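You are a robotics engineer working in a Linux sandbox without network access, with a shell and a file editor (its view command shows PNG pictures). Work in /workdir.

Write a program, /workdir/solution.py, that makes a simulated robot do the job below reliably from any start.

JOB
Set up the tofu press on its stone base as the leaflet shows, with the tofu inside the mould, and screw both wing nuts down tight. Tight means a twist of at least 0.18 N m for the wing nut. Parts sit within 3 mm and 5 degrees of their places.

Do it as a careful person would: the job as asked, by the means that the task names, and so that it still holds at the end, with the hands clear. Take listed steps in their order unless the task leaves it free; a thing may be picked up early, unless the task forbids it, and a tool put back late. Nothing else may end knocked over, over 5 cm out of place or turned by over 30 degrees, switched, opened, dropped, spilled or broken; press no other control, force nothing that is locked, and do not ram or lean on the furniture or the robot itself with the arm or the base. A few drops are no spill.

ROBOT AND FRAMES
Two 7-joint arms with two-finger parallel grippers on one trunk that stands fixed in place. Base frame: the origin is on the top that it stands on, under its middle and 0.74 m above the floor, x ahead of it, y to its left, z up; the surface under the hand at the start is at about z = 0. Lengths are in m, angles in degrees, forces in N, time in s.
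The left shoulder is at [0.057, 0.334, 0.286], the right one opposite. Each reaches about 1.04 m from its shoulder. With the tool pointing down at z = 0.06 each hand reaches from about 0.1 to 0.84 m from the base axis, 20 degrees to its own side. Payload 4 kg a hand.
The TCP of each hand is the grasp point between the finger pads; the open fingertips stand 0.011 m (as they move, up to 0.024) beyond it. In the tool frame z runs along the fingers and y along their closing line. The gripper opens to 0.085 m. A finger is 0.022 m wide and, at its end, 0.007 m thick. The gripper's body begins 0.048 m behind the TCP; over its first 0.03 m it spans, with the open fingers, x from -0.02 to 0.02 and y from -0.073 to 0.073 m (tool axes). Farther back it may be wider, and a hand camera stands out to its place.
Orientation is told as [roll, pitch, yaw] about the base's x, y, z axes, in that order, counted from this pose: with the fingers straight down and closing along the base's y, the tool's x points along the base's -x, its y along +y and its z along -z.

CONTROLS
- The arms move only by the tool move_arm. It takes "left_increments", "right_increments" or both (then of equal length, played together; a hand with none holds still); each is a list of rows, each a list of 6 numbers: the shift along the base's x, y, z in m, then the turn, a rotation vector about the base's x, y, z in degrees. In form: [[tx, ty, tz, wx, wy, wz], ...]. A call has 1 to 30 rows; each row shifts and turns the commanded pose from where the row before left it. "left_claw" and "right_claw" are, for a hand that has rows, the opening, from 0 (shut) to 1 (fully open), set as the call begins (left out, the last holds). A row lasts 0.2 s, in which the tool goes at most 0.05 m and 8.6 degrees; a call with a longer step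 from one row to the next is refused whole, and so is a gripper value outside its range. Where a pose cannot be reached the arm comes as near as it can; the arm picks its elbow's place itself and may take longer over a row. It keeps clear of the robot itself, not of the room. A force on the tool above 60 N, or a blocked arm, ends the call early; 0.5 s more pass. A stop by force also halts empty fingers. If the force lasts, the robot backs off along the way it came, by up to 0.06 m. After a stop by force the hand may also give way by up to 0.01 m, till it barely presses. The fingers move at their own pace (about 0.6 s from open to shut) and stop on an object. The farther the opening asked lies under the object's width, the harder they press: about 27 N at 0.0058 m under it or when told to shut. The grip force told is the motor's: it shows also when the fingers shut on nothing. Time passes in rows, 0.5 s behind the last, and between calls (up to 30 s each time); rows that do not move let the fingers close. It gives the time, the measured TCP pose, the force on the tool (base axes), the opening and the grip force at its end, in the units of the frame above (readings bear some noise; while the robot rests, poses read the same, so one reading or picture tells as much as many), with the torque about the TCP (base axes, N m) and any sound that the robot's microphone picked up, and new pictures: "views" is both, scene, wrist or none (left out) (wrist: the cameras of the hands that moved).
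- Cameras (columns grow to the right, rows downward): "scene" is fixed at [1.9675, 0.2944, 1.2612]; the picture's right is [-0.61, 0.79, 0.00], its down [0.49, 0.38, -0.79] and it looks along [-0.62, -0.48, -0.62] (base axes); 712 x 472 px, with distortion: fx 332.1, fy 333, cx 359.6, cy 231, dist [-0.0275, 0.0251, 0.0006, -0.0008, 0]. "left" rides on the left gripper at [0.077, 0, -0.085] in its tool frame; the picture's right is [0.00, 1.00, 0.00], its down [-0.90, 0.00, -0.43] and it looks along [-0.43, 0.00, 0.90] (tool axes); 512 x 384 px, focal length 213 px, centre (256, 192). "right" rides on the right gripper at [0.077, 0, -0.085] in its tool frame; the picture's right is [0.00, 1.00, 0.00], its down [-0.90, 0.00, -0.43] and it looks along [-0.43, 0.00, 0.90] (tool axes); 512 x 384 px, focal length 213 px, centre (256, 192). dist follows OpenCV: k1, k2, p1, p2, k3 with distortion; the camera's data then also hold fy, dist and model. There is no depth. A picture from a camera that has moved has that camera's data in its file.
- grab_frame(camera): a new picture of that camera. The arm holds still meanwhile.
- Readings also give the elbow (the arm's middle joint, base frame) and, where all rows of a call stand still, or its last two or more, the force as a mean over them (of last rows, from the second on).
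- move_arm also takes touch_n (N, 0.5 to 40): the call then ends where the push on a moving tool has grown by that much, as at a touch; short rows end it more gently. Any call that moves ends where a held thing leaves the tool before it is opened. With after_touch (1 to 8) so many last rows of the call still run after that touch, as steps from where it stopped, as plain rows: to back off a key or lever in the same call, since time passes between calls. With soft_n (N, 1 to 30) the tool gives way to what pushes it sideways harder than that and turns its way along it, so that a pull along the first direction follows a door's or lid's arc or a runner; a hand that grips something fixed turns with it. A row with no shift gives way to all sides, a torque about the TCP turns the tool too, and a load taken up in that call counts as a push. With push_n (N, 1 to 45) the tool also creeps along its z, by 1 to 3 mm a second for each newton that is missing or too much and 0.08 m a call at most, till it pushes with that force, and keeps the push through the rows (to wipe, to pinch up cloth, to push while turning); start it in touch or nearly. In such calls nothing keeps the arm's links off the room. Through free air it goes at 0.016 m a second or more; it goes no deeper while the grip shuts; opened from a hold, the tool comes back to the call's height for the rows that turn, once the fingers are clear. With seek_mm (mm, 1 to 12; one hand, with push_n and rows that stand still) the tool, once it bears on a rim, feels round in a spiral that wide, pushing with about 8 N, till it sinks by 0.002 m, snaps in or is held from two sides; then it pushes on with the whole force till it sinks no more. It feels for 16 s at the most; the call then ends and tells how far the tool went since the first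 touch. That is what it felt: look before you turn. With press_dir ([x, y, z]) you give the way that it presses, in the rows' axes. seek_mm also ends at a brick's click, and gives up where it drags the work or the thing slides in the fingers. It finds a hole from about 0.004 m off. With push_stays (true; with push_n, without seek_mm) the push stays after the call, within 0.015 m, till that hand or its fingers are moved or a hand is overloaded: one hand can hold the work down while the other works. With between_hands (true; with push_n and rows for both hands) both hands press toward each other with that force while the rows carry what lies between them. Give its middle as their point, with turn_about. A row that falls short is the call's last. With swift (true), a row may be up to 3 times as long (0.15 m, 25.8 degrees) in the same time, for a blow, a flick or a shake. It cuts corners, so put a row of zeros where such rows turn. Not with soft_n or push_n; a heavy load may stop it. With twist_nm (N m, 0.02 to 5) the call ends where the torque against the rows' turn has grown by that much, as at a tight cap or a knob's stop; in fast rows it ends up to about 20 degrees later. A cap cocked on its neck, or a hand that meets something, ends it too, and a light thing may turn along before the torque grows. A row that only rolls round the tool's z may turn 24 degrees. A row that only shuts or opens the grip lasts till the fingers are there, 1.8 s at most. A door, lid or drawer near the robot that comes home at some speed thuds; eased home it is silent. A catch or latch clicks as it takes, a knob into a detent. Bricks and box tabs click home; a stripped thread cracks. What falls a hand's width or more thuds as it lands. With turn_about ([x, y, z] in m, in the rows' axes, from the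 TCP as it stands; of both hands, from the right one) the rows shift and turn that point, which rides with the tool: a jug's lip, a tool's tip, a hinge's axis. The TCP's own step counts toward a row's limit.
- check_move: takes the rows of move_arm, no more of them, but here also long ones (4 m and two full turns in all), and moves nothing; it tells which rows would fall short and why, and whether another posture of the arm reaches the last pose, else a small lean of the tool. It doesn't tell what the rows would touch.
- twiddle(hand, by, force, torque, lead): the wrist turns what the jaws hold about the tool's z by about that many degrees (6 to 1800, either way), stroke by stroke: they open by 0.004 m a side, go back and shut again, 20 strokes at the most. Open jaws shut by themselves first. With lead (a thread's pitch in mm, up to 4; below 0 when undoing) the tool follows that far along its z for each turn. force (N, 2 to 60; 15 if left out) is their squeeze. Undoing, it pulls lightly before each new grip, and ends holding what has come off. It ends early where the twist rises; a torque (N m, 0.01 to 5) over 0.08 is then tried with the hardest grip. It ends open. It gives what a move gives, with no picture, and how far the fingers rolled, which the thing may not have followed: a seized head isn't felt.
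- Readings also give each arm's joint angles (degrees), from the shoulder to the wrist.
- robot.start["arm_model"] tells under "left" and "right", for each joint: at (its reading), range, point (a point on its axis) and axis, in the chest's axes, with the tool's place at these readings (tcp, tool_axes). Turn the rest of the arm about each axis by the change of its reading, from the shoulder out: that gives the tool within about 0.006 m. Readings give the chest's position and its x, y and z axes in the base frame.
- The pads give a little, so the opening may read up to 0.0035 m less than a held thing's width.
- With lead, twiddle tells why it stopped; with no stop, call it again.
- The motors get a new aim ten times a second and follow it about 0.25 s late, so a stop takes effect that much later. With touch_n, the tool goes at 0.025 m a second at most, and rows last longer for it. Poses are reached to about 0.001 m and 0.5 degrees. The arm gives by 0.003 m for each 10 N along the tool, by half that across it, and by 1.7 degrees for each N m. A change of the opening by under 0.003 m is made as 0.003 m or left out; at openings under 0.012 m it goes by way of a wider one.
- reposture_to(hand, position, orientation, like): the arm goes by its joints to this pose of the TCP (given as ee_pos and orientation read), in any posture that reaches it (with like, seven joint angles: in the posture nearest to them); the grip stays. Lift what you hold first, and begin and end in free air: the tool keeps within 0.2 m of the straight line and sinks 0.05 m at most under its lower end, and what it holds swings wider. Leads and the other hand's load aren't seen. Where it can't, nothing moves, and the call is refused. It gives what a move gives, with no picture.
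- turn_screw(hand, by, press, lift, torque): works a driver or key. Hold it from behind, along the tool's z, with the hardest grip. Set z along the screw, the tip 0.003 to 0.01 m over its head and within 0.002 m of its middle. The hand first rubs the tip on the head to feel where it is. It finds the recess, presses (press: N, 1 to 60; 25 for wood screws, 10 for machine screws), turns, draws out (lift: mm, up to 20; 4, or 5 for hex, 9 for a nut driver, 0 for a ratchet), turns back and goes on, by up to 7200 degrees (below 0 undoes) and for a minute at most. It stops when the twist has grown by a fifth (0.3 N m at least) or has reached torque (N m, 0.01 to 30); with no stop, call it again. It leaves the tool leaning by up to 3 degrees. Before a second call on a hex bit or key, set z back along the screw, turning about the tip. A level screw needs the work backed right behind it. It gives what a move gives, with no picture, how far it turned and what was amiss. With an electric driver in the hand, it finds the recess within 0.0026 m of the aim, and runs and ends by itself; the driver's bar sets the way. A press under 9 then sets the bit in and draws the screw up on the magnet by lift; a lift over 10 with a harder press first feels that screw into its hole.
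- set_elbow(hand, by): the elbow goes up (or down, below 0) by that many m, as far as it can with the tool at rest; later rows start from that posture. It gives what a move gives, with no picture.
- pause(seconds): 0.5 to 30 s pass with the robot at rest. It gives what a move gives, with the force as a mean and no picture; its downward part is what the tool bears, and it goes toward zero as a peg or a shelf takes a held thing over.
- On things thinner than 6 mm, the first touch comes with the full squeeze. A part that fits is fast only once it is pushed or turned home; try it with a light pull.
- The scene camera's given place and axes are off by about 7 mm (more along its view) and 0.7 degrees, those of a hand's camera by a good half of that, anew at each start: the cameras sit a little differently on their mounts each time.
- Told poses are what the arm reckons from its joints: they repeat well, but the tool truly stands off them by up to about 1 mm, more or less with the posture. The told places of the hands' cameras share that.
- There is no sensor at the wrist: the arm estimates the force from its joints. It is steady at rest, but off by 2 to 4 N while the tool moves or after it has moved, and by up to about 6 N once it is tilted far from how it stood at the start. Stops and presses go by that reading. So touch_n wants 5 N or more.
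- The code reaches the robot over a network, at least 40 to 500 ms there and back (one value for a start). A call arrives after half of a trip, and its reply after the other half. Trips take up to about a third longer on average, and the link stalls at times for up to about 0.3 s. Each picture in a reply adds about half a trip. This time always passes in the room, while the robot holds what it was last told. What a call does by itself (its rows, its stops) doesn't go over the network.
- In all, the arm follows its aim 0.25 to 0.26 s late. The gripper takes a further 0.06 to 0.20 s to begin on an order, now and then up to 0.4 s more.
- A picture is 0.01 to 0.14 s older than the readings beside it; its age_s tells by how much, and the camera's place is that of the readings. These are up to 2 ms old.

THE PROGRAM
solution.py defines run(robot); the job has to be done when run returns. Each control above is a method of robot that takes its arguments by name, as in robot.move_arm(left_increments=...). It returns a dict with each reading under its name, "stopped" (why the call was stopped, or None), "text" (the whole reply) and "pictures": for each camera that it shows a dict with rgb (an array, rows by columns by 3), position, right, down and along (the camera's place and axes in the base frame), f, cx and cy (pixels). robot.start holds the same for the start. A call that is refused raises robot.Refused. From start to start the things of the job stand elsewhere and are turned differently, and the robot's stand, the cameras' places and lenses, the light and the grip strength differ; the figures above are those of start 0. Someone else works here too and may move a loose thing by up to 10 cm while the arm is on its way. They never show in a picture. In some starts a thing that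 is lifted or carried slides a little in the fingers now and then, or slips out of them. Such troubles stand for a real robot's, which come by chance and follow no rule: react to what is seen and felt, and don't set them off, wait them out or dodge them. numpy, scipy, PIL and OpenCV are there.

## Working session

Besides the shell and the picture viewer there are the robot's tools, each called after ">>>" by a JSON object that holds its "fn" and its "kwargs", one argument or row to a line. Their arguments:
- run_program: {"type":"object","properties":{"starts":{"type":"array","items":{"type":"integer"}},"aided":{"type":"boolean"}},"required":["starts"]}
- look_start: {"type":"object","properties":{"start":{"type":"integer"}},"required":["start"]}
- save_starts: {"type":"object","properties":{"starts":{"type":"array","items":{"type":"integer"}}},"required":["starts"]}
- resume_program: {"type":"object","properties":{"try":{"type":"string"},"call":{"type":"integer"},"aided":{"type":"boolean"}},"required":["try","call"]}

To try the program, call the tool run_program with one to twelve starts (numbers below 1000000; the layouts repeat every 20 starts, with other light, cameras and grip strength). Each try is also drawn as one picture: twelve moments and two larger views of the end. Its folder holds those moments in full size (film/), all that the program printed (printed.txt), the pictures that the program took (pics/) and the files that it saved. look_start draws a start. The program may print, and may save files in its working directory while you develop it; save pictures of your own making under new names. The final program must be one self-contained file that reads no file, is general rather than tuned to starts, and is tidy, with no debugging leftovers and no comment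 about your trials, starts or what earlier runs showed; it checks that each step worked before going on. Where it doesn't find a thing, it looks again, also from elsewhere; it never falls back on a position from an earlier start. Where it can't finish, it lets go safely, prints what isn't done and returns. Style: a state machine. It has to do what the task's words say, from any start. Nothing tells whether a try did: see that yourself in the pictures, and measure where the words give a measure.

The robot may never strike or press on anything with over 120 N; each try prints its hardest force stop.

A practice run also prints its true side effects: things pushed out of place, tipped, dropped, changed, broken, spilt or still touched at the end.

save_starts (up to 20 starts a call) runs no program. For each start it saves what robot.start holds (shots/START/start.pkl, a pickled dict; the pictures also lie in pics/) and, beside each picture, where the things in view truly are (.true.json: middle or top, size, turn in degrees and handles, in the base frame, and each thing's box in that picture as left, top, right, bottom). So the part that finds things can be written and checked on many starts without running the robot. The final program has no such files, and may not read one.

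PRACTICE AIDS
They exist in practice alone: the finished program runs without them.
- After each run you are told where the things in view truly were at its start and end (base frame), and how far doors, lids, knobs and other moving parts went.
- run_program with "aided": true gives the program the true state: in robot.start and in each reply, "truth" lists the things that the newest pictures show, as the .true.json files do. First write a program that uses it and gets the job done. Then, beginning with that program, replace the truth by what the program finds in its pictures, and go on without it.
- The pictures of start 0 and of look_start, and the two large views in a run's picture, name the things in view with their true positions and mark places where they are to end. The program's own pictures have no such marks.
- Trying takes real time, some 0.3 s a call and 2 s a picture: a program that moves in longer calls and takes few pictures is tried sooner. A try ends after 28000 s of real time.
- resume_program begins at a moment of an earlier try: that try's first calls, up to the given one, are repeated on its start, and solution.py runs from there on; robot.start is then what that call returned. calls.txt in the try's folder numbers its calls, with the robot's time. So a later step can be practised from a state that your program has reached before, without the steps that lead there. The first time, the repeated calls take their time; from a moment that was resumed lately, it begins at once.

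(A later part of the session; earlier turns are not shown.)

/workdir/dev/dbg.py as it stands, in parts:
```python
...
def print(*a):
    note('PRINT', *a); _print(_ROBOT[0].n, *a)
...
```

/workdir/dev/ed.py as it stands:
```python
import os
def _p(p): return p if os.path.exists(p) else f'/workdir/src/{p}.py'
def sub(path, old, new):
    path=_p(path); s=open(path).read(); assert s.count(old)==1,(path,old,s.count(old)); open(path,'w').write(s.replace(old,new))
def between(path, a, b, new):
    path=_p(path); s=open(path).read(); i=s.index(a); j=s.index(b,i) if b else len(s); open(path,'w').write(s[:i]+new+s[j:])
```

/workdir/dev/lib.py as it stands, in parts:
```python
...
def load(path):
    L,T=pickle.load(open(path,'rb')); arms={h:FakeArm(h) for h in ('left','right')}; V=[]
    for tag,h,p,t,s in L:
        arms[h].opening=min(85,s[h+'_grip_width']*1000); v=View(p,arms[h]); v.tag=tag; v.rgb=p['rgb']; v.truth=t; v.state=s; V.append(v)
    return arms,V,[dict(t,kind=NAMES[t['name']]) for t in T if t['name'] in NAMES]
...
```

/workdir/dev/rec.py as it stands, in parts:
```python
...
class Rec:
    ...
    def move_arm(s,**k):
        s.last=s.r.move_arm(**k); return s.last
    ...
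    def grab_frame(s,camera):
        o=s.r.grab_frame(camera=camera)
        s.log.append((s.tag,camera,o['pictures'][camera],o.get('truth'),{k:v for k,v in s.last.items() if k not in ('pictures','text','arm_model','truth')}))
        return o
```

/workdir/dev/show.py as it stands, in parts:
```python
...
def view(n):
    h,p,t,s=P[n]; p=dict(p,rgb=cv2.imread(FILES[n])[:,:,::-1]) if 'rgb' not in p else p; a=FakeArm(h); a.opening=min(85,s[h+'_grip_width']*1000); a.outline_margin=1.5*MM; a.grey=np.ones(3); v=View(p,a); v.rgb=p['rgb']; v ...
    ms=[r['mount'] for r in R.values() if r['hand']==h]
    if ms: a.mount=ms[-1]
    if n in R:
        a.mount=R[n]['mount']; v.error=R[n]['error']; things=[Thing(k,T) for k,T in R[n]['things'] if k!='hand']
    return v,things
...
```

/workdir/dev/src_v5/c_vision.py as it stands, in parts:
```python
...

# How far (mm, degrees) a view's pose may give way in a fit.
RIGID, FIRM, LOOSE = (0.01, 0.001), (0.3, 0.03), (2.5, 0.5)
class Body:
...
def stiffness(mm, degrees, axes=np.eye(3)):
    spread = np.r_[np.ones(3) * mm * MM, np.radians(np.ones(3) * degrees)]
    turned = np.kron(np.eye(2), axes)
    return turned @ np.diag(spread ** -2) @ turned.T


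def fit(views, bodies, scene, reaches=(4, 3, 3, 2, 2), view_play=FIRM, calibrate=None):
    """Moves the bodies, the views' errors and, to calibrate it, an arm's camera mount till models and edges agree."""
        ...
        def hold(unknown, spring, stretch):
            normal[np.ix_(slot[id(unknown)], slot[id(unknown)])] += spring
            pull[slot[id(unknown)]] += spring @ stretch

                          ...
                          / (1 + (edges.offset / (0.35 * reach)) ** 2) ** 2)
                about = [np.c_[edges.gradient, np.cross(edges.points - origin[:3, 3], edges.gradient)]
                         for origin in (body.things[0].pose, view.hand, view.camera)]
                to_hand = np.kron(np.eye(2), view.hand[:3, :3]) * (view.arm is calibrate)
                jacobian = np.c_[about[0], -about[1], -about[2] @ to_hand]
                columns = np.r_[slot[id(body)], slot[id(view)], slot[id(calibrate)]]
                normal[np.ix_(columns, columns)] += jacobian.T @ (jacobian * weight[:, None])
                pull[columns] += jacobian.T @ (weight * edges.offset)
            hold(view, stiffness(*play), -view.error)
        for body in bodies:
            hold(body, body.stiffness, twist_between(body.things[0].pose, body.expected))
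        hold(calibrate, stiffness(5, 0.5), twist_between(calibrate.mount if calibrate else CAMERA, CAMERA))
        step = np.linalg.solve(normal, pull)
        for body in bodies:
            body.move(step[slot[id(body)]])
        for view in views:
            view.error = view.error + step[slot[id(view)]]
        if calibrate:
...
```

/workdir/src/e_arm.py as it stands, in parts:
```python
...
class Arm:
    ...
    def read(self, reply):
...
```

View /workdir/v/s.png

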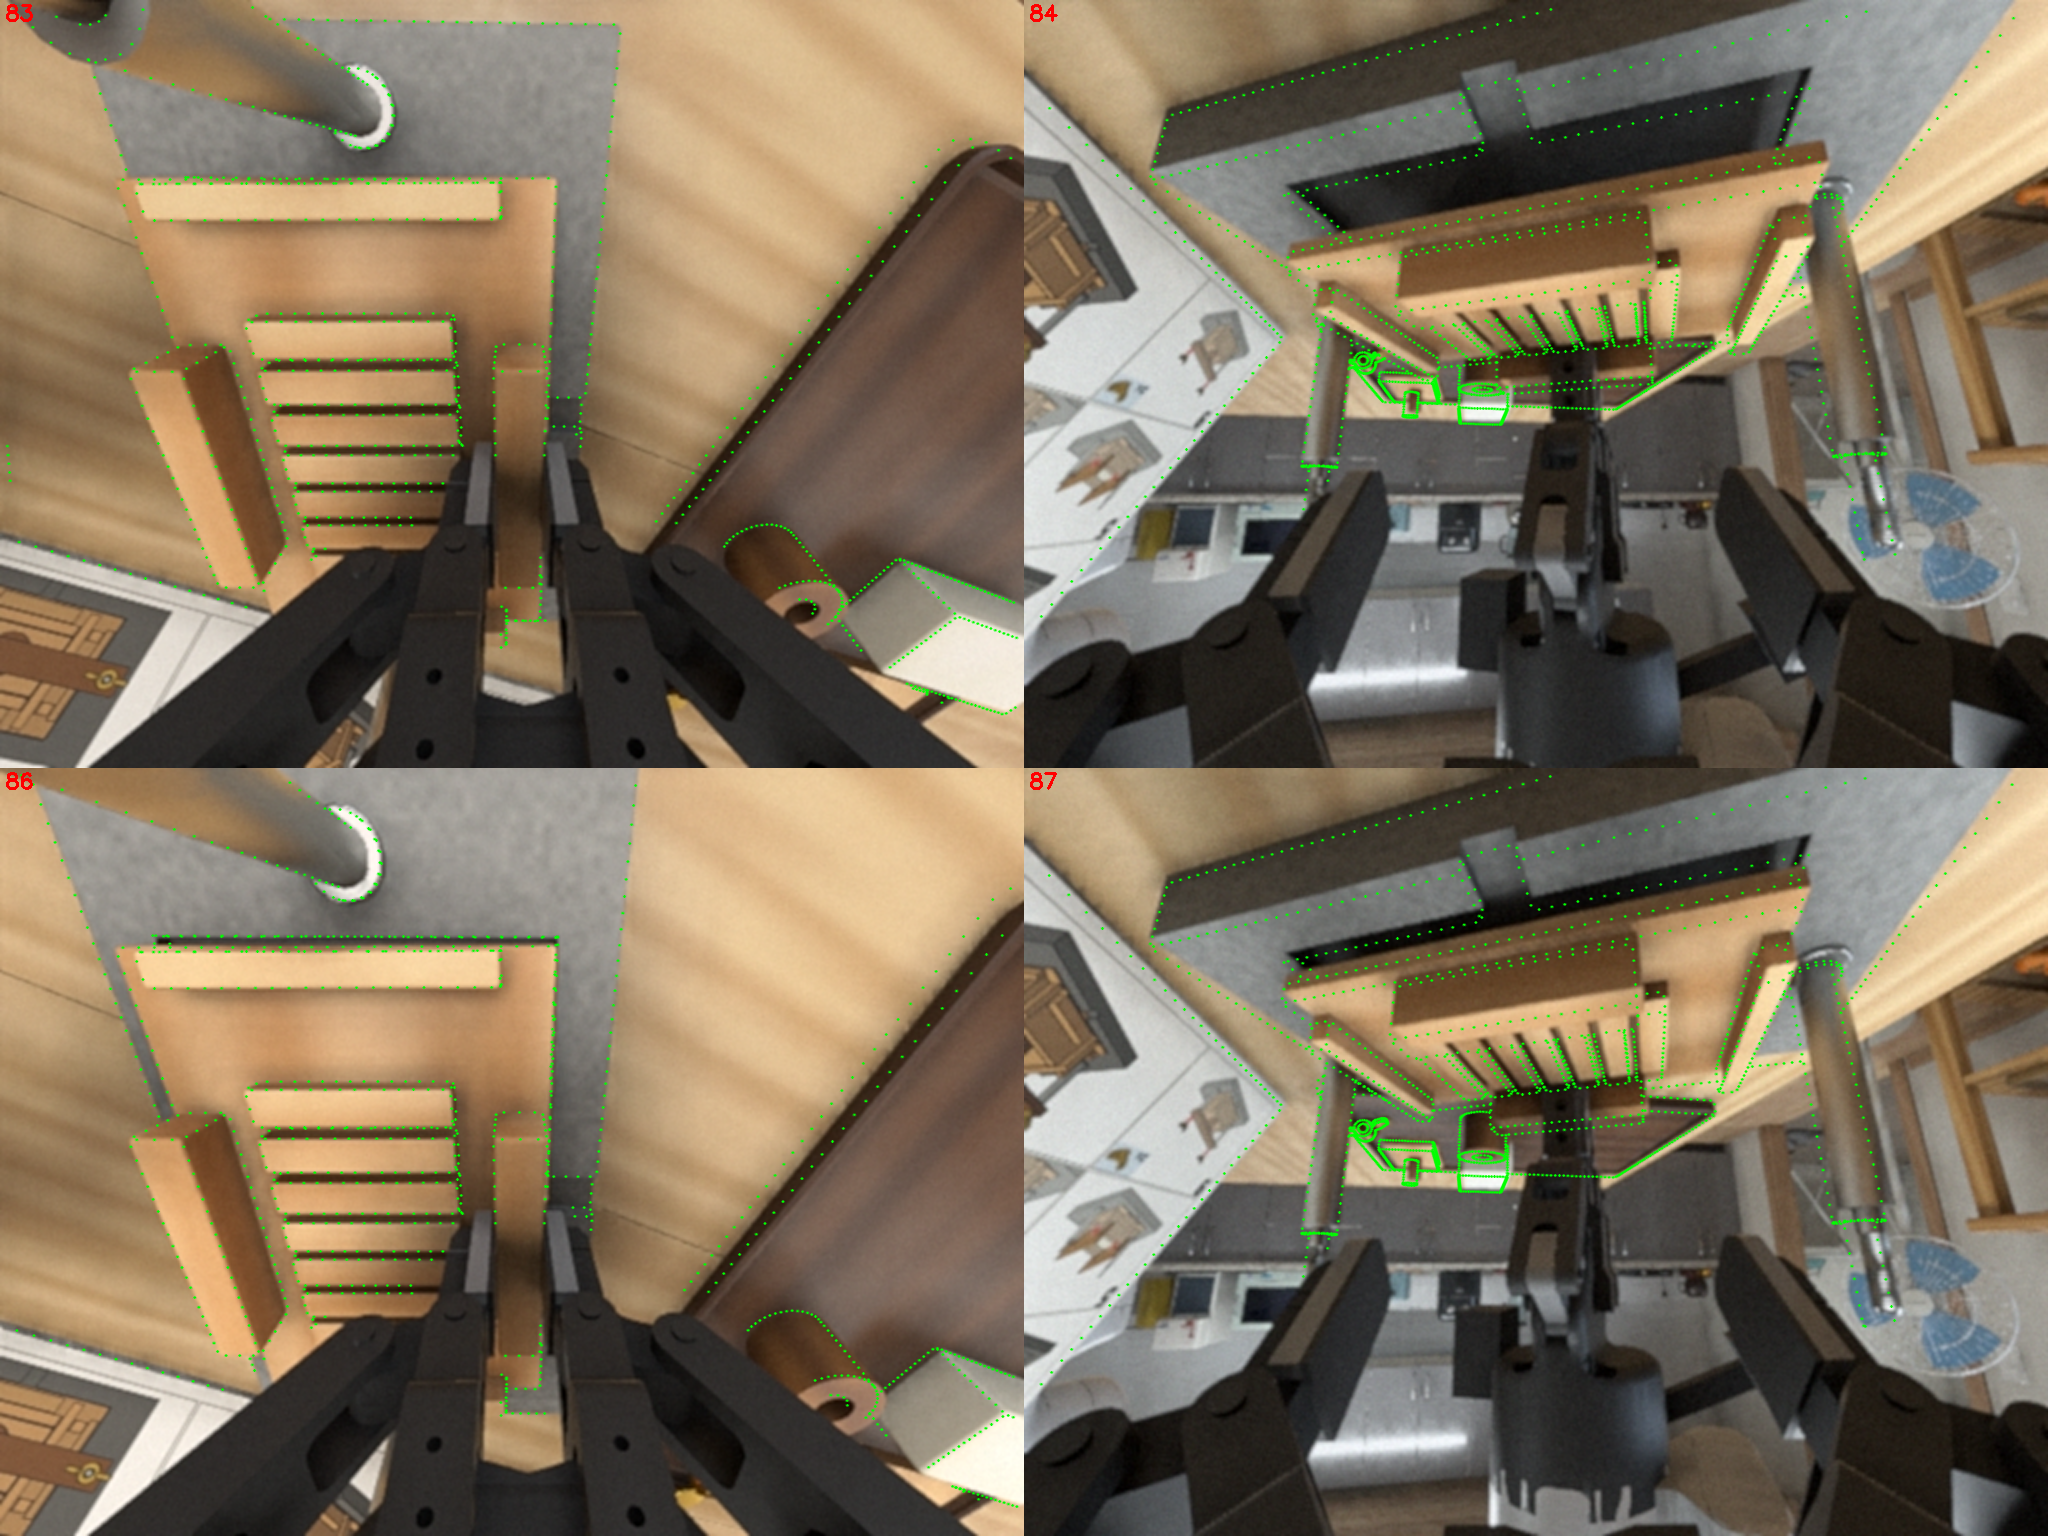

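```bash
cd /workdir && S=1.3 python dev/show.py 037_start16 286 290p 302p 305p 312 316p; python - <<'E'
import pickle,numpy as np
P,R=pickle.load(open('/workdir/runs/037_start16/log.pkl','rb'))
for n in sorted(P):
    if 283<n<345:
        s=P[n][3]; print(n,s['right_ee_pos'],s['right_grip_width'],s['right_grasp_force'],[(t['centre'],t['size'],t['tilt']) for t in P[n][2] if t['name']=='block of tofu'])
E
grep -a " pick " runs/03[457]*/notes.txt | awk '$0~/ 4[0-9]\.[0-9]0 [0-9]\.[0-9]0 /' | sed -E 's/runs.//; s/.notes.txt//; s/\[[^]]*\]//g; s/ +/ /g' | tr '\n' ';'
```

```text
285 [0.4552, -0.3238, 0.097] 0.0608 0.0 [([0.456, -0.321, 0.023], [0.094, 0.052, 0.036], 0)]
290 [0.4554, -0.3248, 0.0371] 0.0463 2.7 [([0.456, -0.321, 0.023], [0.094, 0.052, 0.036], 0)]
296 [0.4747, -0.2767, 0.2275] 0.0853 0.1 [([0.456, -0.321, 0.023], [0.094, 0.052, 0.036], 0)]
299 [0.4596, -0.3213, 0.2342] 0.0853 0.1 [([0.456, -0.321, 0.023], [0.094, 0.052, 0.036], 0)]
302 [0.4774, -0.3646, 0.227] 0.0853 0.0 [([0.456, -0.321, 0.023], [0.094, 0.052, 0.036], 0)]
305 [0.4512, -0.3271, 0.0953] 0.0853 0.0 [([0.456, -0.321, 0.023], [0.094, 0.052, 0.036], 0)]
308 [0.4515, -0.317, 0.0961] 0.0853 0.1 [([0.456, -0.321, 0.023], [0.094, 0.052, 0.036], 0)]
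311 [0.4628, -0.3232, 0.0946] 0.0612 0.0 [([0.456, -0.321, 0.023], [0.094, 0.052, 0.036], 0)]
316 [0.4563, -0.3252, 0.0367] 0.0407 19.8 [([0.456, -0.321, 0.023], [0.094, 0.052, 0.036], 0)]
323 [0.4771, -0.2764, 0.2286] 0.0853 0.1 [([0.457, -0.321, 0.023], [0.094, 0.052, 0.036], 0)]
326 [0.4614, -0.3218, 0.2332] 0.0853 0.0 [([0.457, -0.321, 0.023], [0.094, 0.052, 0.036], 0)]
329 [0.4794, -0.3643, 0.2274] 0.0853 0.1 [([0.457, -0.321, 0.023], [0.094, 0.052, 0.036], 0)]
332 [0.4548, -0.327, 0.0952] 0.0853 0.0 [([0.457, -0.321, 0.023], [0.094, 0.052, 0.036], 0)]
335 [0.4557, -0.3166, 0.0962] 0.0853 0.0 [([0.457, -0.321, 0.023], [0.094, 0.052, 0.036], 0)]
338 [0.4596, -0.3251, 0.0958] 0.0612 0.1 [([0.457, -0.321, 0.023], [0.094, 0.052, 0.036], 0)]
343 [0.4588, -0.3256, 0.037] 0.0456 1.3 [([0.459, -0.321, 0.023], [0.094, 0.052, 0.036], 0)]
034_start47: 121 pick 0.88 45.90 3.30 T/0;034_start49: 159 pick 0.87 46.10 3.30 T/0;034_start50: 121 pick 0.81 44.40 3.40 T/0;035_start15: 126 pick 0.93 46.40 2.70 T/0;035_start16: 327 pick 0.83 46.10 3.40 T/0;035_start17: 140 pick 0.86 44.90 4.80 T/0;035_start3: 128 pick 0.87 46.40 2.60 T/0;035_start44: 151 pick 0.95 46.50 2.50 T/0;035_start45: 123 pick 0.86 46.00 2.60 T/0;035_start6: 122 pick 0.87 46.40 2.60 T/0;035_start8: 124 pick 0.89 46.00 2.80 T/0;037_start16: 289 pick 0.83 46.30 2.70 T/0;037_start16: 342 pick 0.57 45.60 1.30 T/0;037_start16: 398 pick 0.55 45.60 1.40 T/0;037_start16: 425 pick 0.58 45.60 1.10 T/0;037_start16: 506 pick 0.65 45.60 0.90 T/27;037_start26: 122 pick 0.87 46.10 2.60 T/0;037_start40: 126 pick 0.90 46.40 2.70 T/0;037_start41: 125 pick 0.94 46.10 3.10 T/0;037_start62: 129 pick 0.90 46.40 2.60 T/0;037_start64: 121 pick 0.81 46.10 2.40 T/0;037_start65: 135 pick 0.92 45.90 2.40 T/0;037_start67: 127 pick 0.88 46.40 3.00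 T/0;
```

View /workdir/v/s.png

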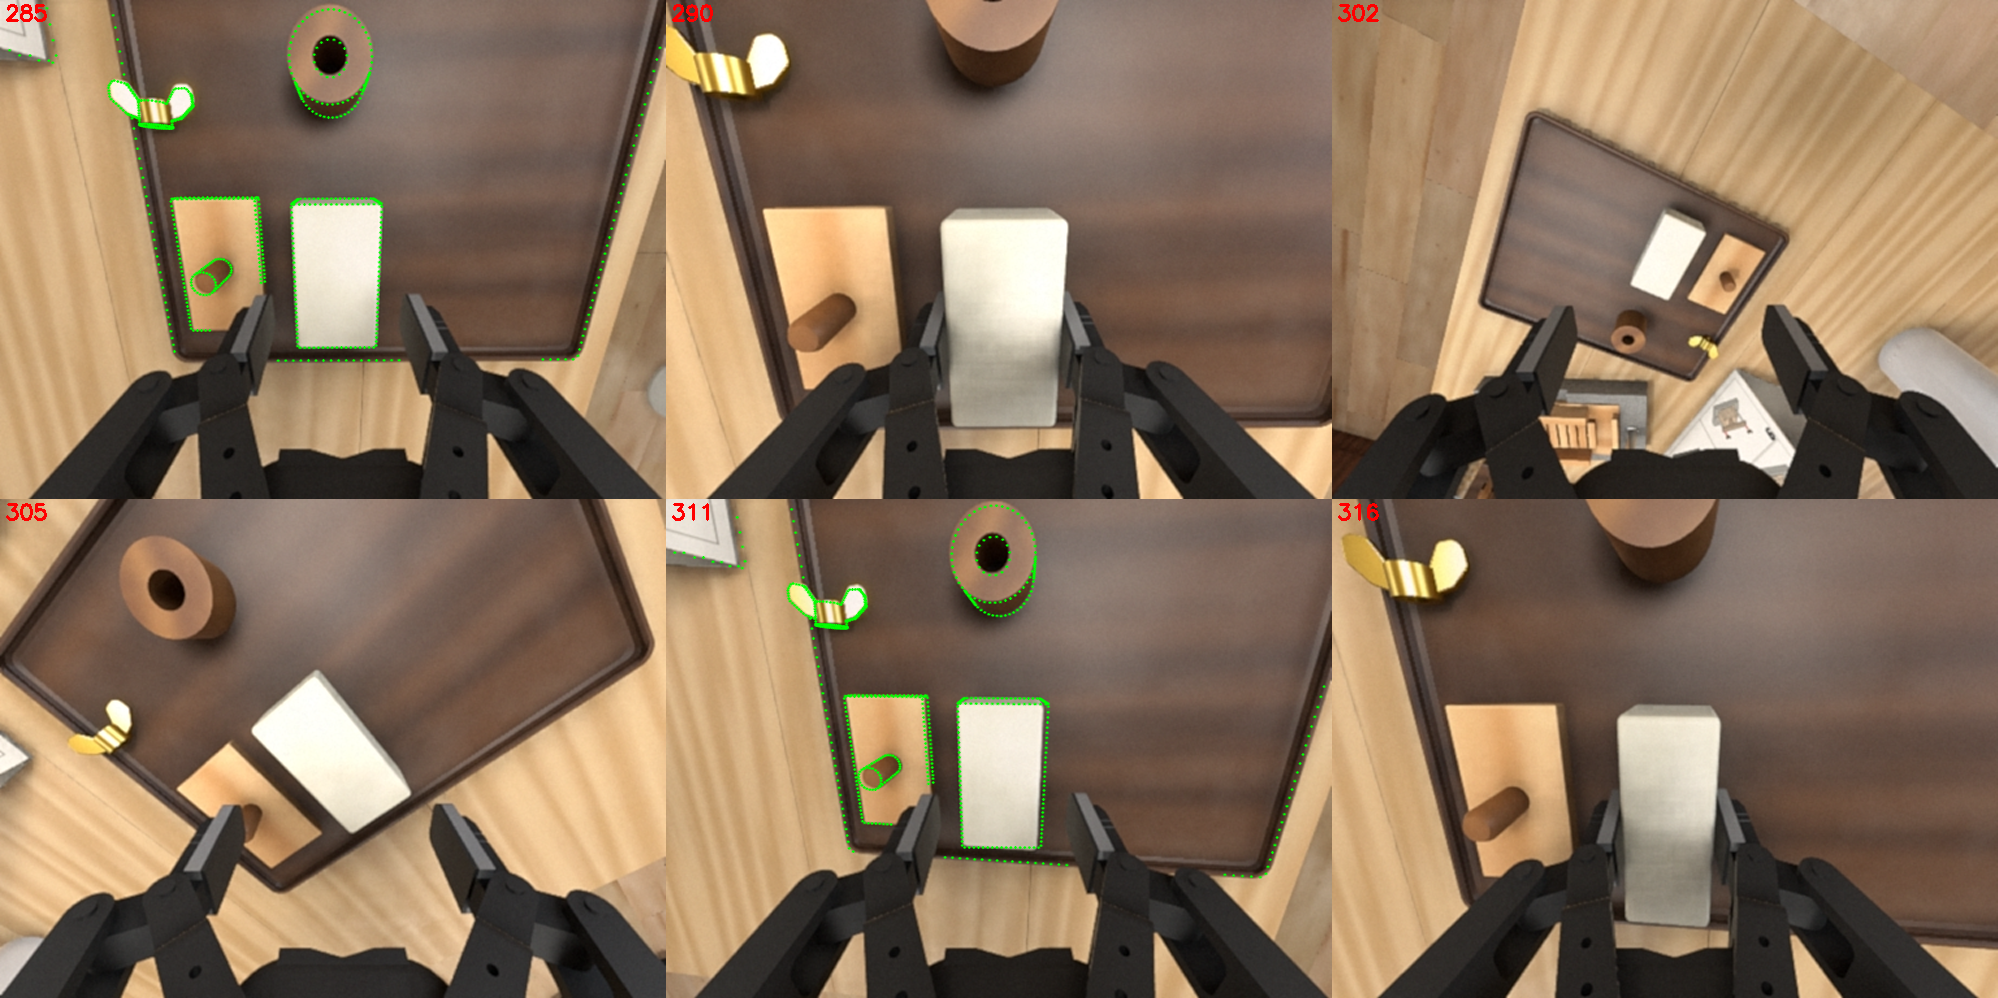

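```bash
cd /workdir && ls runs | head -40 | tr '\n' ' '; grep -l -i tofu runs/01[1-9]*/solution.py | head; for d in runs/01[2-6]*; do echo "== $d"; head -c 900 $d/printed.txt; done
```

```text
002_start17 003_start0 004_start0 005_start0 006_start0 007_start0 008_start0 009_start0 010_start21 010_start22 010_start24 010_start25 010_start27 010_start28 010_start30 010_start32 010_start33 010_start35 010_start37 010_start39 011_start0 012_start0 013_start0 014_start0 015_start0 016_start0 017_start0 018_start0 018_start1 018_start2 019_start0 020_start1 021_start1 022_start1 023_start1 024_start1 025_start10 025_start11 025_start12 025_start13 runs/011_start0/solution.py
runs/012_start0/solution.py
runs/017_start0/solution.py
runs/018_start0/solution.py
runs/018_start1/solution.py
runs/018_start2/solution.py
== runs/012_start0
193 long board: it does not go home
== runs/013_start0
51 0.0495 0.8 [0.0, 1.3, 0.2] None
 p 0.0495 1.0 [-0.1, 1.4, 0.3] None
 up 0.0495 0.0 [0.3, 1.7, -2.3] stopped in row 3 (right hand): the held thing left the tool; the commanded pose is now the measured one
[([0.443, -0.264, 0.027], 1, [0.094, 0.052, 0.036])]
50 0.0513 0.0 [0.8, 0.4, 0.6] stopped in row 3 (right hand): the held thing left the tool; the commanded pose is now the measured one
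 p 0.0504 0.6 [1.3, -0.1, 0.1] None
 up 0.0504 0.6 [1.1, 0.4, -2.4] None
[([0.443, -0.263, 0.025], 2, [0.094, 0.052, 0.036])]
49 0.0484 1.4 [1.1, 0.3, 1.7] None
 p 0.0484 2.2 [1.2, 0.2, 1.7] None
 up 0.0484 1.4 [-1.0, 0.8, -3.2] None
[([0.444, -0.263, 0.033], 1, [0.094, 0.052, 0.036])]
48 0.0495 0.2 [-0.3, -0.1, -0.3] stopped in row 3 (right hand): the held thing left the tool; the commanded pose is now the measured one
 p 0.0488 0.9 [-0.2, 0.3, -0.4] None
 up 0.0488 0.6 [-0.3, 0.9, -2.4] None
[([0.44== runs/014_start0
45 0.0464 1.0 [-1.0, 2.4, -0.4] stopped in row 3 (right hand): the held thing left the tool; the commanded pose is now the measured one
 p 0.0455 2.2 [-1.0, 2.1, 0.3] None
 up 0.0455 1.5 [1.2, 1.4, -1.9] None
[([0.444, -0.263, 0.034], 0, [0.094, 0.052, 0.036])]
44 0.0449 2.4 [1.5, 0.3, 1.7] None
 p 0.0449 2.1 [1.6, 0.4, 1.8] None
 up 0.0449 1.8 [0.8, 1.0, -2.9] None
[([0.444, -0.263, 0.034], 0, [0.094, 0.052, 0.036])]
43 0.044 2.7 [0.4, 0.2, 1.2] None
 p 0.044 2.7 [0.6, 0.2, 1.1] None
 up 0.044 1.8 [-0.4, 0.0, -2.6] None
[([0.444, -0.263, 0.035], 0, [0.094, 0.052, 0.036])]
42 0.0431 1.5 [0.1, 0.8, -0.3] stopped in row 3 (right hand): the held thing left the tool; the commanded pose is now the measured one
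 p 0.0431 1.7 [0.0, 0.6, 0.3] None
 up 0.0429 1.2 [-1.0, 1.1, -3.1] None
[([0.444, -0.263, 0.034], 1, [0.094, 0.052, 0.036])]
41 0.0411 4.1 [-1.2, 0.7, 1.6] None
 p 0.0411 3.7 [-1.2, 0.== runs/015_start0
w 118.6
  3 0.0543 0.0 [0.2, 1.4, -0.1] False
  2 0.0508 1.0 [0.7, 1.2, 0.6] False
  1 0.0469 2.8 [0.0, 0.9, 1.4] False
  0 0.0449 1.7 [0.3, 1.1, -0.1] True
 up 0.0449 1.4 [1.1, 0.1, -1.1] False
44 0.0449 1.5 [1.2, 0.2, -1.2] False
[([0.444, -0.264, 0.034], 0, [0.094, 0.052, 0.036])]
w 115.4 114.7
  3 0.0528 0.1 [-0.4, 0.2, -0.5] False
  2 0.0499 0.1 [-0.5, 0.4, -0.4] False
  1 0.046 1.6 [-0.4, 0.2, -0.2] False
  0 0.0431 3.1 [-0.5, 0.5, -0.1] False
 up 0.0429 2.7 [-0.2, 1.4, -0.4] False
43 0.0429 2.8 [-0.1, 1.3, -0.4] False
[([0.444, -0.264, 0.034], 0, [0.094, 0.052, 0.036])]
w 116.2 115.3
  3 0.0519 0.1 [0.5, 1.5, 1.3] False
  2 0.0493 0.2 [0.5, 1.5, 1.3] False
  1 0.0464 0.6 [0.6, 0.6, 0.4] True
  0 0.0449 5.8 [0.2, 0.9, 1.1] True
 up 0.0416 3.2 [0.6, 2.0, -2.4] False
42 0.0416 4.1 [0.0, 2.0, -2.5] False
[([0.444, -0.263, 0.035], 0, [0.094, 0.052, 0.036])]
w 114.2 112.5
  3 0.0504 0.1== runs/016_start0
w 101.0
[48] [(0.0469, 2.3, False), (0.0473, 2.0), (0.0473, 2.5)] held 102.5 free 115.2
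[46] [(0.0469, 2.9, False), (0.0469, 2.0), (0.0469, 2.2)] held 104.9 free 116.4
[46] [(0.0469, 2.3, False), (0.0469, 2.2), (0.0469, 1.7)] held 105.5 free 117.8
[45] [(0.046, 2.9, False), (0.046, 3.0), (0.046, 2.5)] held 102.5 free 118.2
[45] [(0.046, 3.4, False), (0.046, 3.1), (0.046, 3.0)] held 105.1 free 118.1
[51, 48, 45] [(0.0513, 0.1, False), (0.0473, 2.5, False), (0.0451, 3.2, False), (0.0451, 3.9), (0.0451, 2.8)] held 104.2 free 117.6
[51, 48, 45] [(0.0517, 0.1, False), (0.0473, 2.2, False), (0.0455, 2.9, False), (0.0455, 3.3), (0.0455, 3.0)] held 102.4 free 118.1
[44] [(0.0451, 2.9, True), (0.0449, 2.4), (0.0449, 2.0)] held 103.2 free 112.6
[44] [(0.0429, 4.2, False), (0.0429, 3.7), (0.0429, 4.2)] held 96.5 free 113.1
[45] [(0.0455, 2.1, False), (0.0455, 2.0), (0.0455, 1.6)] held 103.5 free 11
```

```bash
cd /workdir && cat runs/016_start0/printed.txt | cut -c1-200; tail -32 runs/016_start0/solution.py | cut -c1-180; grep -a "ff" /dev/null; python - <<'E'
import pickle,glob,numpy as np
for d in sorted(glob.glob('/workdir/runs/03[457]*')):
    try: P,R=pickle.load(open(d+'/log.pkl','rb'))
    except: continue
    L=[(n,P[n][3]) for n in sorted(P) if n<400 and P[n][0]=='right' and 0.040<P[n][3]['right_grip_width']<0.049]
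    print(d[-11:],' '.join('%.1f/%.1f'%(s['right_grip_width']*1000,s['right_grasp_force']) for n,s in L[:8]))
E
```

```text
w 101.0
[48] [(0.0469, 2.3, False), (0.0473, 2.0), (0.0473, 2.5)] held 102.5 free 115.2
[46] [(0.0469, 2.9, False), (0.0469, 2.0), (0.0469, 2.2)] held 104.9 free 116.4
[46] [(0.0469, 2.3, False), (0.0469, 2.2), (0.0469, 1.7)] held 105.5 free 117.8
[45] [(0.046, 2.9, False), (0.046, 3.0), (0.046, 2.5)] held 102.5 free 118.2
[45] [(0.046, 3.4, False), (0.046, 3.1), (0.046, 3.0)] held 105.1 free 118.1
[51, 48, 45] [(0.0513, 0.1, False), (0.0473, 2.5, False), (0.0451, 3.2, False), (0.0451, 3.9), (0.0451, 2.8)] held 104.2 free 117.6
[51, 48, 45] [(0.0517, 0.1, False), (0.0473, 2.2, False), (0.0455, 2.9, False), (0.0455, 3.3), (0.0455, 3.0)] held 102.4 free 118.1
[44] [(0.0451, 2.9, True), (0.0449, 2.4), (0.0449, 2.0)] held 103.2 free 112.6
[44] [(0.0429, 4.2, False), (0.0429, 3.7), (0.0429, 4.2)] held 96.5 free 113.1
[45] [(0.0455, 2.1, False), (0.0455, 2.0), (0.0455, 1.6)] held 103.5 free 114.2
[45] [(0.0449, 2.5, False), (0.0449, 1.8), (0.0449, 2.2)] held 101.1 free 112.4
import numpy as np
def run(robot):
    Z=[[0]*6]
    def width():
        im=robot.grab_frame(camera='right')['pictures']['right']['rgb'].astype(float)
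        row=im[150:165,180:325,2].mean(0)
        return round(np.clip((row-80)/60,0,1).sum(),1)
    robot.move_arm(right_increments=Z*2,right_claw=64/85); print('w',width())
    for seq in ([48],[46],[46],[45],[45],[51,48,45],[51,48,45],[44],[44],[45],[45]):
        o=[]
        for w in seq:
            r=robot.move_arm(right_increments=Z,right_claw=w/85); o.append((r['right_grip_width'], r['right_grasp_force'],bool(r['stopped'])))
        for k in range(2):
            r=robot.pause(seconds=2); o.append((r['right_grip_width'], r['right_grasp_force']))
        h=width()
        robot.move_arm(right_increments=Z*2,right_claw=64/85); robot.pause(seconds=2); print(seq,o,'held',h,'free',width())
    robot.move_arm(right_increments=[[0,0,.01,0,0,0]]*5,views='wrist')
034_start47 45.9/3.3 45.9/2.6 45.9/2.2 45.9/2.2 45.9/1.6 45.9/2.6
034_start49 46.1/3.3 46.1/2.1 46.1/1.7 46.1/2.7 46.1/2.6 46.1/2.6 46.1/3.3
034_start50 44.4/3.4 44.4/3.4 44.4/3.2 44.4/4.1 44.4/3.2 44.4/4.0 44.7/4.6
035_start15 46.4/2.7 46.1/2.7 46.1/2.3 46.1/2.0 46.1/2.4 46.4/2.7 46.8/3.9
035_start16 46.1/3.4 46.1/2.3 46.1/1.9 46.1/2.7 46.1/2.6 46.1/2.1 46.1/2.6
035_start17 44.9/4.8 44.5/3.5 44.5/3.5 44.5/3.1 44.5/3.5 44.5/3.3
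/035_start3 46.4/2.6 46.0/1.9 46.0/2.9 46.0/2.4 46.0/2.2 46.0/2.0 46.4/3.0
035_start44 46.5/2.5 46.5/2.1 46.5/2.2 46.5/2.3 46.5/2.0 46.5/2.6 46.7/3.4
035_start45 46.0/2.6 46.0/1.4 46.0/2.3 46.0/2.3 46.0/2.4 46.0/3.1
/035_start6 46.4/2.6 46.0/2.4 46.0/2.1 46.0/1.8 46.0/2.4 46.4/2.8
/035_start8 46.0/2.8 46.0/2.2 46.0/2.6 46.0/2.8 46.0/2.5 46.0/2.4 46.0/2.6
037_start16 46.3/2.7 40.7/19.8 45.6/1.3 45.6/1.4
037_start26 46.1/2.6 46.1/2.2 46.1/2.4 46.1/2.2 46.1/2.6 46.1/2.5
037_start40 46.4/2.7 46.1/2.0 46.1/2.1 46.1/2.2 46.1/1.9 46.4/1.6 46.4/2.6
037_start41 46.1/3.1 46.1/2.4 46.1/2.2 46.1/2.7 46.1/2.8 46.1/3.0
037_start62 46.4/2.6 46.0/2.2 46.0/1.6 46.0/1.9 46.0/2.5 46.0/2.0 46.0/2.1 46.4/3.2
037_start64 46.1/2.4 46.1/2.4 46.1/1.5 46.1/2.0 46.1/2.3 46.1/3.3
037_start65 45.9/2.4 45.9/2.2 45.9/1.9 45.9/2.2 45.9/2.2 45.9/2.8
037_start67 46.4/3.0 46.0/2.2 46.0/2.6 46.0/2.0 46.0/2.8 46.0/2.7 46.4/3.3
```

```bash
cd /workdir && cat > /tmp/e.py <<'E'
exec(open('/workdir/dev/ed.py').read())
sub('c_vision','''            hold(view, stiffness(*play), -view.error)
''','''            hold(view, stiffness(*play), -view.error * (tuple(play) != RIGID))
''')
sub('c_vision',"# How far (mm, degrees) a view's pose may give way in a fit.","# How far (mm, degrees) a view may stand off its told pose in a fit. A rigid view stays as it is.")
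E
python /tmp/e.py; sed -n '286,293p' runs/037_start16/calls.txt; cat > solution.py <<'E'
import numpy as np
def run(robot):
    Z=[[0]*6]
    def width():
        im=robot.grab_frame(camera='right')['pictures']['right']['rgb'].astype(float)
        row=im[175:190,170:340,2].mean(0)
        return round(np.clip((row-80)/60,0,1).sum(),1)
    def st(r): return '%.1f/%.1f%s'%(r['right_grip_width']*1000,r['right_grasp_force'],'!' if r['stopped'] else '')
    print('w',width(),st(robot.start))
    for seq in ([45.5],[45.5],[45.5],[45.5],[45.5],[45.5],[55,51.5,48.5,45.5],[55,51.5,48.5,45.5],[55,51.5,48.5,45.5],[55,51.5,48.5,45.5],[47],[47],[47],[48],[48],[48]):
        o=[]
        for w in seq:
            o.append(st(robot.move_arm(right_increments=Z,right_claw=w/85)))
        o.append('up'); r=robot.move_arm(right_increments=[[0,0,.004,0,0,0]]*3); o.append(st(r)); z=r['right_ee_pos'][2]
        r=robot.grab_frame(camera='right'); o.append([t['centre'][2] for t in r['truth'] if 'of tofu' in t['name']])
        r=robot.move_arm(right_increments=[[0,0,(0.0371-z)/3,0,0,0]]*3); o.append(st(r))
        r=robot.move_arm(right_increments=Z*2,right_claw=61/85); o.append(st(r))
        if r['stopped']: robot.move_arm(right_increments=Z*2,right_claw=61/85)
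        print(seq,*o,'free',width())
E
```

```text
286 567.1 s move_arm
287 569.4 s move_arm
288 570.5 s move_arm
289 571.7 s move_arm
290 571.9 s grab_frame
291 574.1 s move_arm
292 575.4 s move_arm
293 577.2 s move_arm
```

>>> {"fn": "resume_program", "kwargs": {
  "try": "037_start16",
  "call": 288,
  "aided": true
}}

```text
start 16: the program ran to its end; ended at 676 s after 109 calls; force stops 0; side effects: none; picture: runs/038_start16/film.png
truly, at the start (base frame, m): stone press base middle [0.467, 0.01, 0.076], turned -156.0 degrees; drain board middle [0.567, -0.27, 0.019], turned 91.0 degrees; block of tofu middle [0.456, -0.321, 0.023], turned 91.0 degrees; pressing board middle [0.375, -0.323, 0.024], turned 91.0 degrees; round pressure block middle [0.451, -0.202, 0.023], turned 91.0 degrees; press crossbar middle [0.494, 0.41, 0.02], turned -15.0 degrees; long mould board middle [0.49, 0.28, 0.035], turned 90.0 degrees; short mould board middle [0.59, 0.28, 0.035], turned 90.0 degrees; long mould board middle [0.44, 0.28, 0.035], turned 90.0 degrees; short mould board middle [0.54, 0.28, 0.035], turned 90.0 degrees; wing nut middle [0.343, -0.218, 0.014], turned -180.0 degrees; wing nut middle [0.358, 0.304, 0.014], turned -104.0 degrees; mould board tray middle [0.475, 0.315, 0.009], turned 90.0 degrees; tofu press leaflet middle [0.192, 0.02, 0.133], turned 88.0 degrees; tofu tray middle [0.487, -0.271, 0.007], turned 91.0 degrees
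truly, at the end (base frame, m): stone press base middle [0.467, 0.01, 0.076], turned -156.0 degrees; drain board middle [0.467, 0.009, 0.036], turned 24.0 degrees; block of tofu middle [0.455, -0.319, 0.023], turned 91.0 degrees; pressing board middle [0.376, -0.323, 0.024], turned 91.0 degrees; round pressure block middle [0.451, -0.201, 0.023], turned 91.0 degrees; press crossbar middle [0.494, 0.41, 0.02], turned -15.0 degrees; long mould board middle [0.49, 0.28, 0.035], turned 90.0 degrees; short mould board middle [0.59, 0.28, 0.035], turned 90.0 degrees; long mould board middle [0.44, 0.28, 0.035], turned 90.0 degrees; short mould board middle [0.54, 0.28, 0.035], turned 90.0 degrees; wing nut middle [0.345, -0.218, 0.014], turned -178.0 degrees; wing nut middle [0.358, 0.304, 0.014], turned -104.0 degrees; tofu tray middle [0.487, -0.271, 0.007], turned 91.0 degrees; patchwork cloth middle [0.27, 0.583, 0.024], its own corners [[0.267, 0.595, 0.006], [0.3, 0.699, 0.006], [0.241, 0.546, 0.031], [0.302, 0.53, 0.014]], 15% lying open; flat bamboo basket middle [0.295, 0.595, 0.018], turned 90.0 degrees; mould board tray middle [0.475, 0.315, 0.009], turned 90.0 degrees
w 110.1 60.8/0.1
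[45.5] 46.3/2.8 up 45.6/2.7! [0.026] 45.6/2.4 61.6/0.0 free 108.5
[45.5] 46.3/2.3 up 46.1/1.8 [0.035] 46.3/2.9 61.2/0.1 free 108.8
[45.5] 46.1/2.5 up 46.1/1.6 [0.035] 46.1/2.2 60.8/0.1 free 108.2
[45.5] 44.8/4.0 up 44.4/2.9 [0.034] 44.8/3.6 61.6/0.1 free 108.6
[45.5] 46.3/2.8 up 46.1/2.1 [0.034] 46.1/2.7 61.2/0.0 free 108.0
[45.5] 44.4/3.3 up 44.4/2.7 [0.035] 44.4/3.5 61.6/0.0 free 108.1
[55, 51.5, 48.5, 45.5] 55.6/0.0 51.7/0.0 48.9/1.1 46.3/2.0 up 46.3/1.2 [0.035] 46.3/1.9 61.2/0.0 free 107.9
[55, 51.5, 48.5, 45.5] 55.2/0.1 51.2/0.0 48.4/0.8 46.1/2.5 up 46.1/1.7 [0.035] 46.1/2.3 61.2/0.0 free 108.1
[55, 51.5, 48.5, 45.5] 55.2/0.0 51.9/0.0 47.2/1.2 46.1/0.3! up 46.1/1.4 [0.034] 46.1/1.4 60.8/0.1 free 105.3
[55, 51.5, 48.5, 45.5] 54.7/0.0 51.9/0.2 49.1/0.6 45.6/1.6 up 45.6/2.0 [0.035] 45.6/1.6 61.6/0.1 free 106.4
[47] 45.6/1.8 up 45.6/1.2 [0.034] 45.6/1.4 61.2/0.0 free 106.7
[47] 45.2/2.0 up 45.2/1.3 [0.035] 45.6/2.8 61.6/0.1 free 107.3
[47] 45.2/2.3 up 45.2/1.4 [0.035] 45.2/2.4 61.2/0.1 free 107.0
[48] 48.4/0.4 up 48.4/1.1 [0.024] 49.1/3.8 61.2/0.1 free 106.9
[48] 48.4/0.7 up 48.4/1.1 [0.024] 49.1/2.9 61.6/0.1 free 105.3
[48] 46.3/1.3 up 49.1/0.1! [0.023] 49.1/3.6 60.8/0.1 free 104.9
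```

```bash
cd /workdir && sed -n '311,317p' runs/037_start16/calls.txt; cat > solution.py <<'E'
import numpy as np
def run(robot):
    Z=[[0]*6]
    def st(r): return '%.1f/%.1f%s'%(r['right_grip_width']*1000,r['right_grasp_force'],'!' if r['stopped'] else '')
    print(st(robot.start),robot.start['right_orientation'],robot.start['right_ee_pos'])
    for seq in ([45.5],[45.5],[45.5],[45.5]):
        o=[]
        for w in seq:
            r=robot.move_arm(right_increments=Z,right_claw=w/85); o.append(st(r)); o.append(r['right_ft_force']); o.append(r['time'])
        o.append(st(robot.pause(seconds=0.5)))
        r=robot.grab_frame(camera='right'); o.append([(t['centre'],t['tilt']) for t in r['truth'] if 'of tofu' in t['name']])
        r=robot.move_arm(right_increments=Z*2,right_claw=61/85); o.append(st(r))
        print(seq,*o)
E
```

```text
311 635.0 s grab_frame
312 636.2 s move_arm
313 638.4 s move_arm
314 639.3 s move_arm
315 640.6 s move_arm
316 640.7 s grab_frame
317 641.6 s move_arm
```

>>> {"fn": "resume_program", "kwargs": {
  "try": "037_start16",
  "call": 314,
  "aided": true
}}

```text
start 16: the program ran to its end; ended at 655 s after 16 calls; force stops 0; side effects: tofu curd broken; picture: runs/039_start16/film.png
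truly, at the start (base frame, m): stone press base middle [0.467, 0.01, 0.076], turned -156.0 degrees; drain board middle [0.567, -0.27, 0.019], turned 91.0 degrees; block of tofu middle [0.456, -0.321, 0.023], turned 91.0 degrees; pressing board middle [0.375, -0.323, 0.024], turned 91.0 degrees; round pressure block middle [0.451, -0.202, 0.023], turned 91.0 degrees; press crossbar middle [0.494, 0.41, 0.02], turned -15.0 degrees; long mould board middle [0.49, 0.28, 0.035], turned 90.0 degrees; short mould board middle [0.59, 0.28, 0.035], turned 90.0 degrees; long mould board middle [0.44, 0.28, 0.035], turned 90.0 degrees; short mould board middle [0.54, 0.28, 0.035], turned 90.0 degrees; wing nut middle [0.343, -0.218, 0.014], turned -180.0 degrees; wing nut middle [0.358, 0.304, 0.014], turned -104.0 degrees; mould board tray middle [0.475, 0.315, 0.009], turned 90.0 degrees; tofu press leaflet middle [0.192, 0.02, 0.133], turned 88.0 degrees; tofu tray middle [0.487, -0.271, 0.007], turned 91.0 degrees
truly, at the end (base frame, m): stone press base middle [0.467, 0.01, 0.076], turned -156.0 degrees; drain board middle [0.467, 0.009, 0.036], turned 24.0 degrees; block of tofu middle [0.456, -0.321, 0.023], turned 90.0 degrees; pressing board middle [0.376, -0.323, 0.024], turned 91.0 degrees; round pressure block middle [0.451, -0.202, 0.023], turned 91.0 degrees; press crossbar middle [0.494, 0.41, 0.02], turned -15.0 degrees; long mould board middle [0.49, 0.28, 0.035], turned 90.0 degrees; short mould board middle [0.59, 0.28, 0.035], turned 90.0 degrees; long mould board middle [0.44, 0.28, 0.035], turned 90.0 degrees; short mould board middle [0.54, 0.28, 0.035], turned 90.0 degrees; wing nut middle [0.345, -0.218, 0.014], turned -178.0 degrees; wing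 nut middle [0.358, 0.304, 0.014], turned -104.0 degrees; tofu tray middle [0.487, -0.271, 0.007], turned 91.0 degrees; patchwork cloth middle [0.27, 0.583, 0.024], its own corners [[0.267, 0.595, 0.006], [0.3, 0.699, 0.006], [0.241, 0.546, 0.031], [0.302, 0.53, 0.014]], 15% lying open; flat bamboo basket middle [0.295, 0.595, 0.018], turned 90.0 degrees; mould board tray middle [0.475, 0.315, 0.009], turned 90.0 degrees
61.2/0.1 [-5.8, 9.7, -90.3] [0.4558, -0.325, 0.0359]
[45.5] 40.7/19.5 [-0.9, 1.1, 0.6] 640.6 46.3/1.0 [([0.456, -0.321, 0.023], 0)] 61.2/0.1
[45.5] 46.1/1.3 [-0.6, 0.0, -1.0] 644.5 46.1/1.9 [([0.456, -0.321, 0.023], 0)] 60.8/0.1
[45.5] 46.3/2.0 [0.5, -0.2, -0.9] 648.4 45.6/1.5 [([0.456, -0.321, 0.023], 0)] 61.6/0.1
[45.5] 46.1/1.6 [0.5, 0.0, -1.2] 652.4 46.1/1.6 [([0.456, -0.321, 0.023], 0)] 60.8/0.0
```

```bash
cd /workdir && cat > solution.py <<'E'
import numpy as np
def run(robot):
    Z=[[0]*6]
    def st(r): return '%.1f/%.1f%s'%(r['right_grip_width']*1000,r['right_grasp_force'],'!' if r['stopped'] else '')
    for k in range(8):
        o=[]
        for w in [55,51.5,48.5,45.5]:
            r=robot.move_arm(right_increments=Z,right_claw=w/85); o.append(st(r))
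        o.append(st(robot.pause(seconds=0.5)))
        r=robot.move_arm(right_increments=Z*2,right_claw=61/85); o.append(st(r))
        if k==3: r=robot.move_arm(right_increments=[[0,0,0,0,4,0]]*1); print(r['right_orientation'])
        print(*o)
E
```

```text
(no output)
```

>>> {"fn": "resume_program", "kwargs": {
  "try": "037_start16",
  "call": 314,
  "aided": true
}}

```text
start 16: the program ran to its end; ended at 700 s after 49 calls; force stops 0; side effects: tofu curd broken; picture: runs/040_start16/film.png
truly, at the start (base frame, m): stone press base middle [0.467, 0.01, 0.076], turned -156.0 degrees; drain board middle [0.567, -0.27, 0.019], turned 91.0 degrees; block of tofu middle [0.456, -0.321, 0.023], turned 91.0 degrees; pressing board middle [0.375, -0.323, 0.024], turned 91.0 degrees; round pressure block middle [0.451, -0.202, 0.023], turned 91.0 degrees; press crossbar middle [0.494, 0.41, 0.02], turned -15.0 degrees; long mould board middle [0.49, 0.28, 0.035], turned 90.0 degrees; short mould board middle [0.59, 0.28, 0.035], turned 90.0 degrees; long mould board middle [0.44, 0.28, 0.035], turned 90.0 degrees; short mould board middle [0.54, 0.28, 0.035], turned 90.0 degrees; wing nut middle [0.343, -0.218, 0.014], turned -180.0 degrees; wing nut middle [0.358, 0.304, 0.014], turned -104.0 degrees; mould board tray middle [0.475, 0.315, 0.009], turned 90.0 degrees; tofu press leaflet middle [0.192, 0.02, 0.133], turned 88.0 degrees; tofu tray middle [0.487, -0.271, 0.007], turned 91.0 degrees
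truly, at the end (base frame, m): stone press base middle [0.467, 0.01, 0.076], turned -156.0 degrees; drain board middle [0.467, 0.009, 0.036], turned 24.0 degrees; block of tofu middle [0.455, -0.32, 0.023], turned 90.0 degrees; pressing board middle [0.376, -0.323, 0.024], turned 91.0 degrees; round pressure block middle [0.451, -0.202, 0.023], turned 91.0 degrees; press crossbar middle [0.494, 0.41, 0.02], turned -15.0 degrees; long mould board middle [0.49, 0.28, 0.035], turned 90.0 degrees; short mould board middle [0.59, 0.28, 0.035], turned 90.0 degrees; long mould board middle [0.44, 0.28, 0.035], turned 90.0 degrees; short mould board middle [0.54, 0.28, 0.035], turned 90.0 degrees; wing nut middle [0.345, -0.218, 0.014], turned -178.0 degrees; wing nut middle [0.358, 0.304, 0.014], turned -104.0 degrees; tofu tray middle [0.487, -0.271, 0.007], turned 91.0 degrees; patchwork cloth middle [0.27, 0.583, 0.024], its own corners [[0.267, 0.595, 0.006], [0.3, 0.699, 0.006], [0.241, 0.546, 0.031], [0.302, 0.53, 0.014]], 15% lying open; flat bamboo basket middle [0.295, 0.595, 0.018], turned 90.0 degrees; mould board tray middle [0.475, 0.315, 0.009], turned 90.0 degrees
55.2/0.1 51.9/0.1 47.6/1.5 46.8/1.7! 46.3/1.0 61.6/0.0
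55.2/0.1 51.2/0.0 48.4/0.6 46.1/1.2 46.1/1.4 60.8/0.2
54.7/0.1 51.9/0.1 49.1/0.5 45.6/1.6 45.6/1.0 61.6/0.1
[-9.3, 9.8, -90.9]
55.6/0.1 51.7/0.1 48.9/0.1 46.1/1.1 46.1/1.5 61.2/0.0
55.2/0.1 51.9/0.3 47.2/1.2 46.3/3.5! 46.1/2.0 60.8/0.1
54.7/0.1 51.9/0.1 47.2/0.9 48.4/10.1! 46.3/2.3 61.2/0.0
55.2/0.1 51.2/0.1 48.4/1.0 46.1/1.8 46.1/2.1 60.8/0.1
54.7/0.1 51.9/0.6 46.1/1.9 46.1/1.5 46.1/1.7 60.8/0.0
```

```bash
cd /workdir && cat > solution.py <<'E'
import numpy as np
def run(robot):
    Z=[[0]*6]
    def st(r): return '%.1f/%.1f%s'%(r['right_grip_width']*1000,r['right_grasp_force'],'!' if r['stopped'] else '')
    r=robot.move_arm(right_increments=[[0,0,0,0,-5.8,0]]*1); print(r['right_orientation'])
    for k in range(10):
        o=[]
        for w in [45.5]:
            r=robot.move_arm(right_increments=Z,right_claw=w/85); o.append(st(r))
        o.append(st(robot.pause(seconds=0.5)))
        r=robot.move_arm(right_increments=Z*2,right_claw=61/85); o.append(st(r))
        print(*o,end='; ')
E
```

```text
(no output)
```

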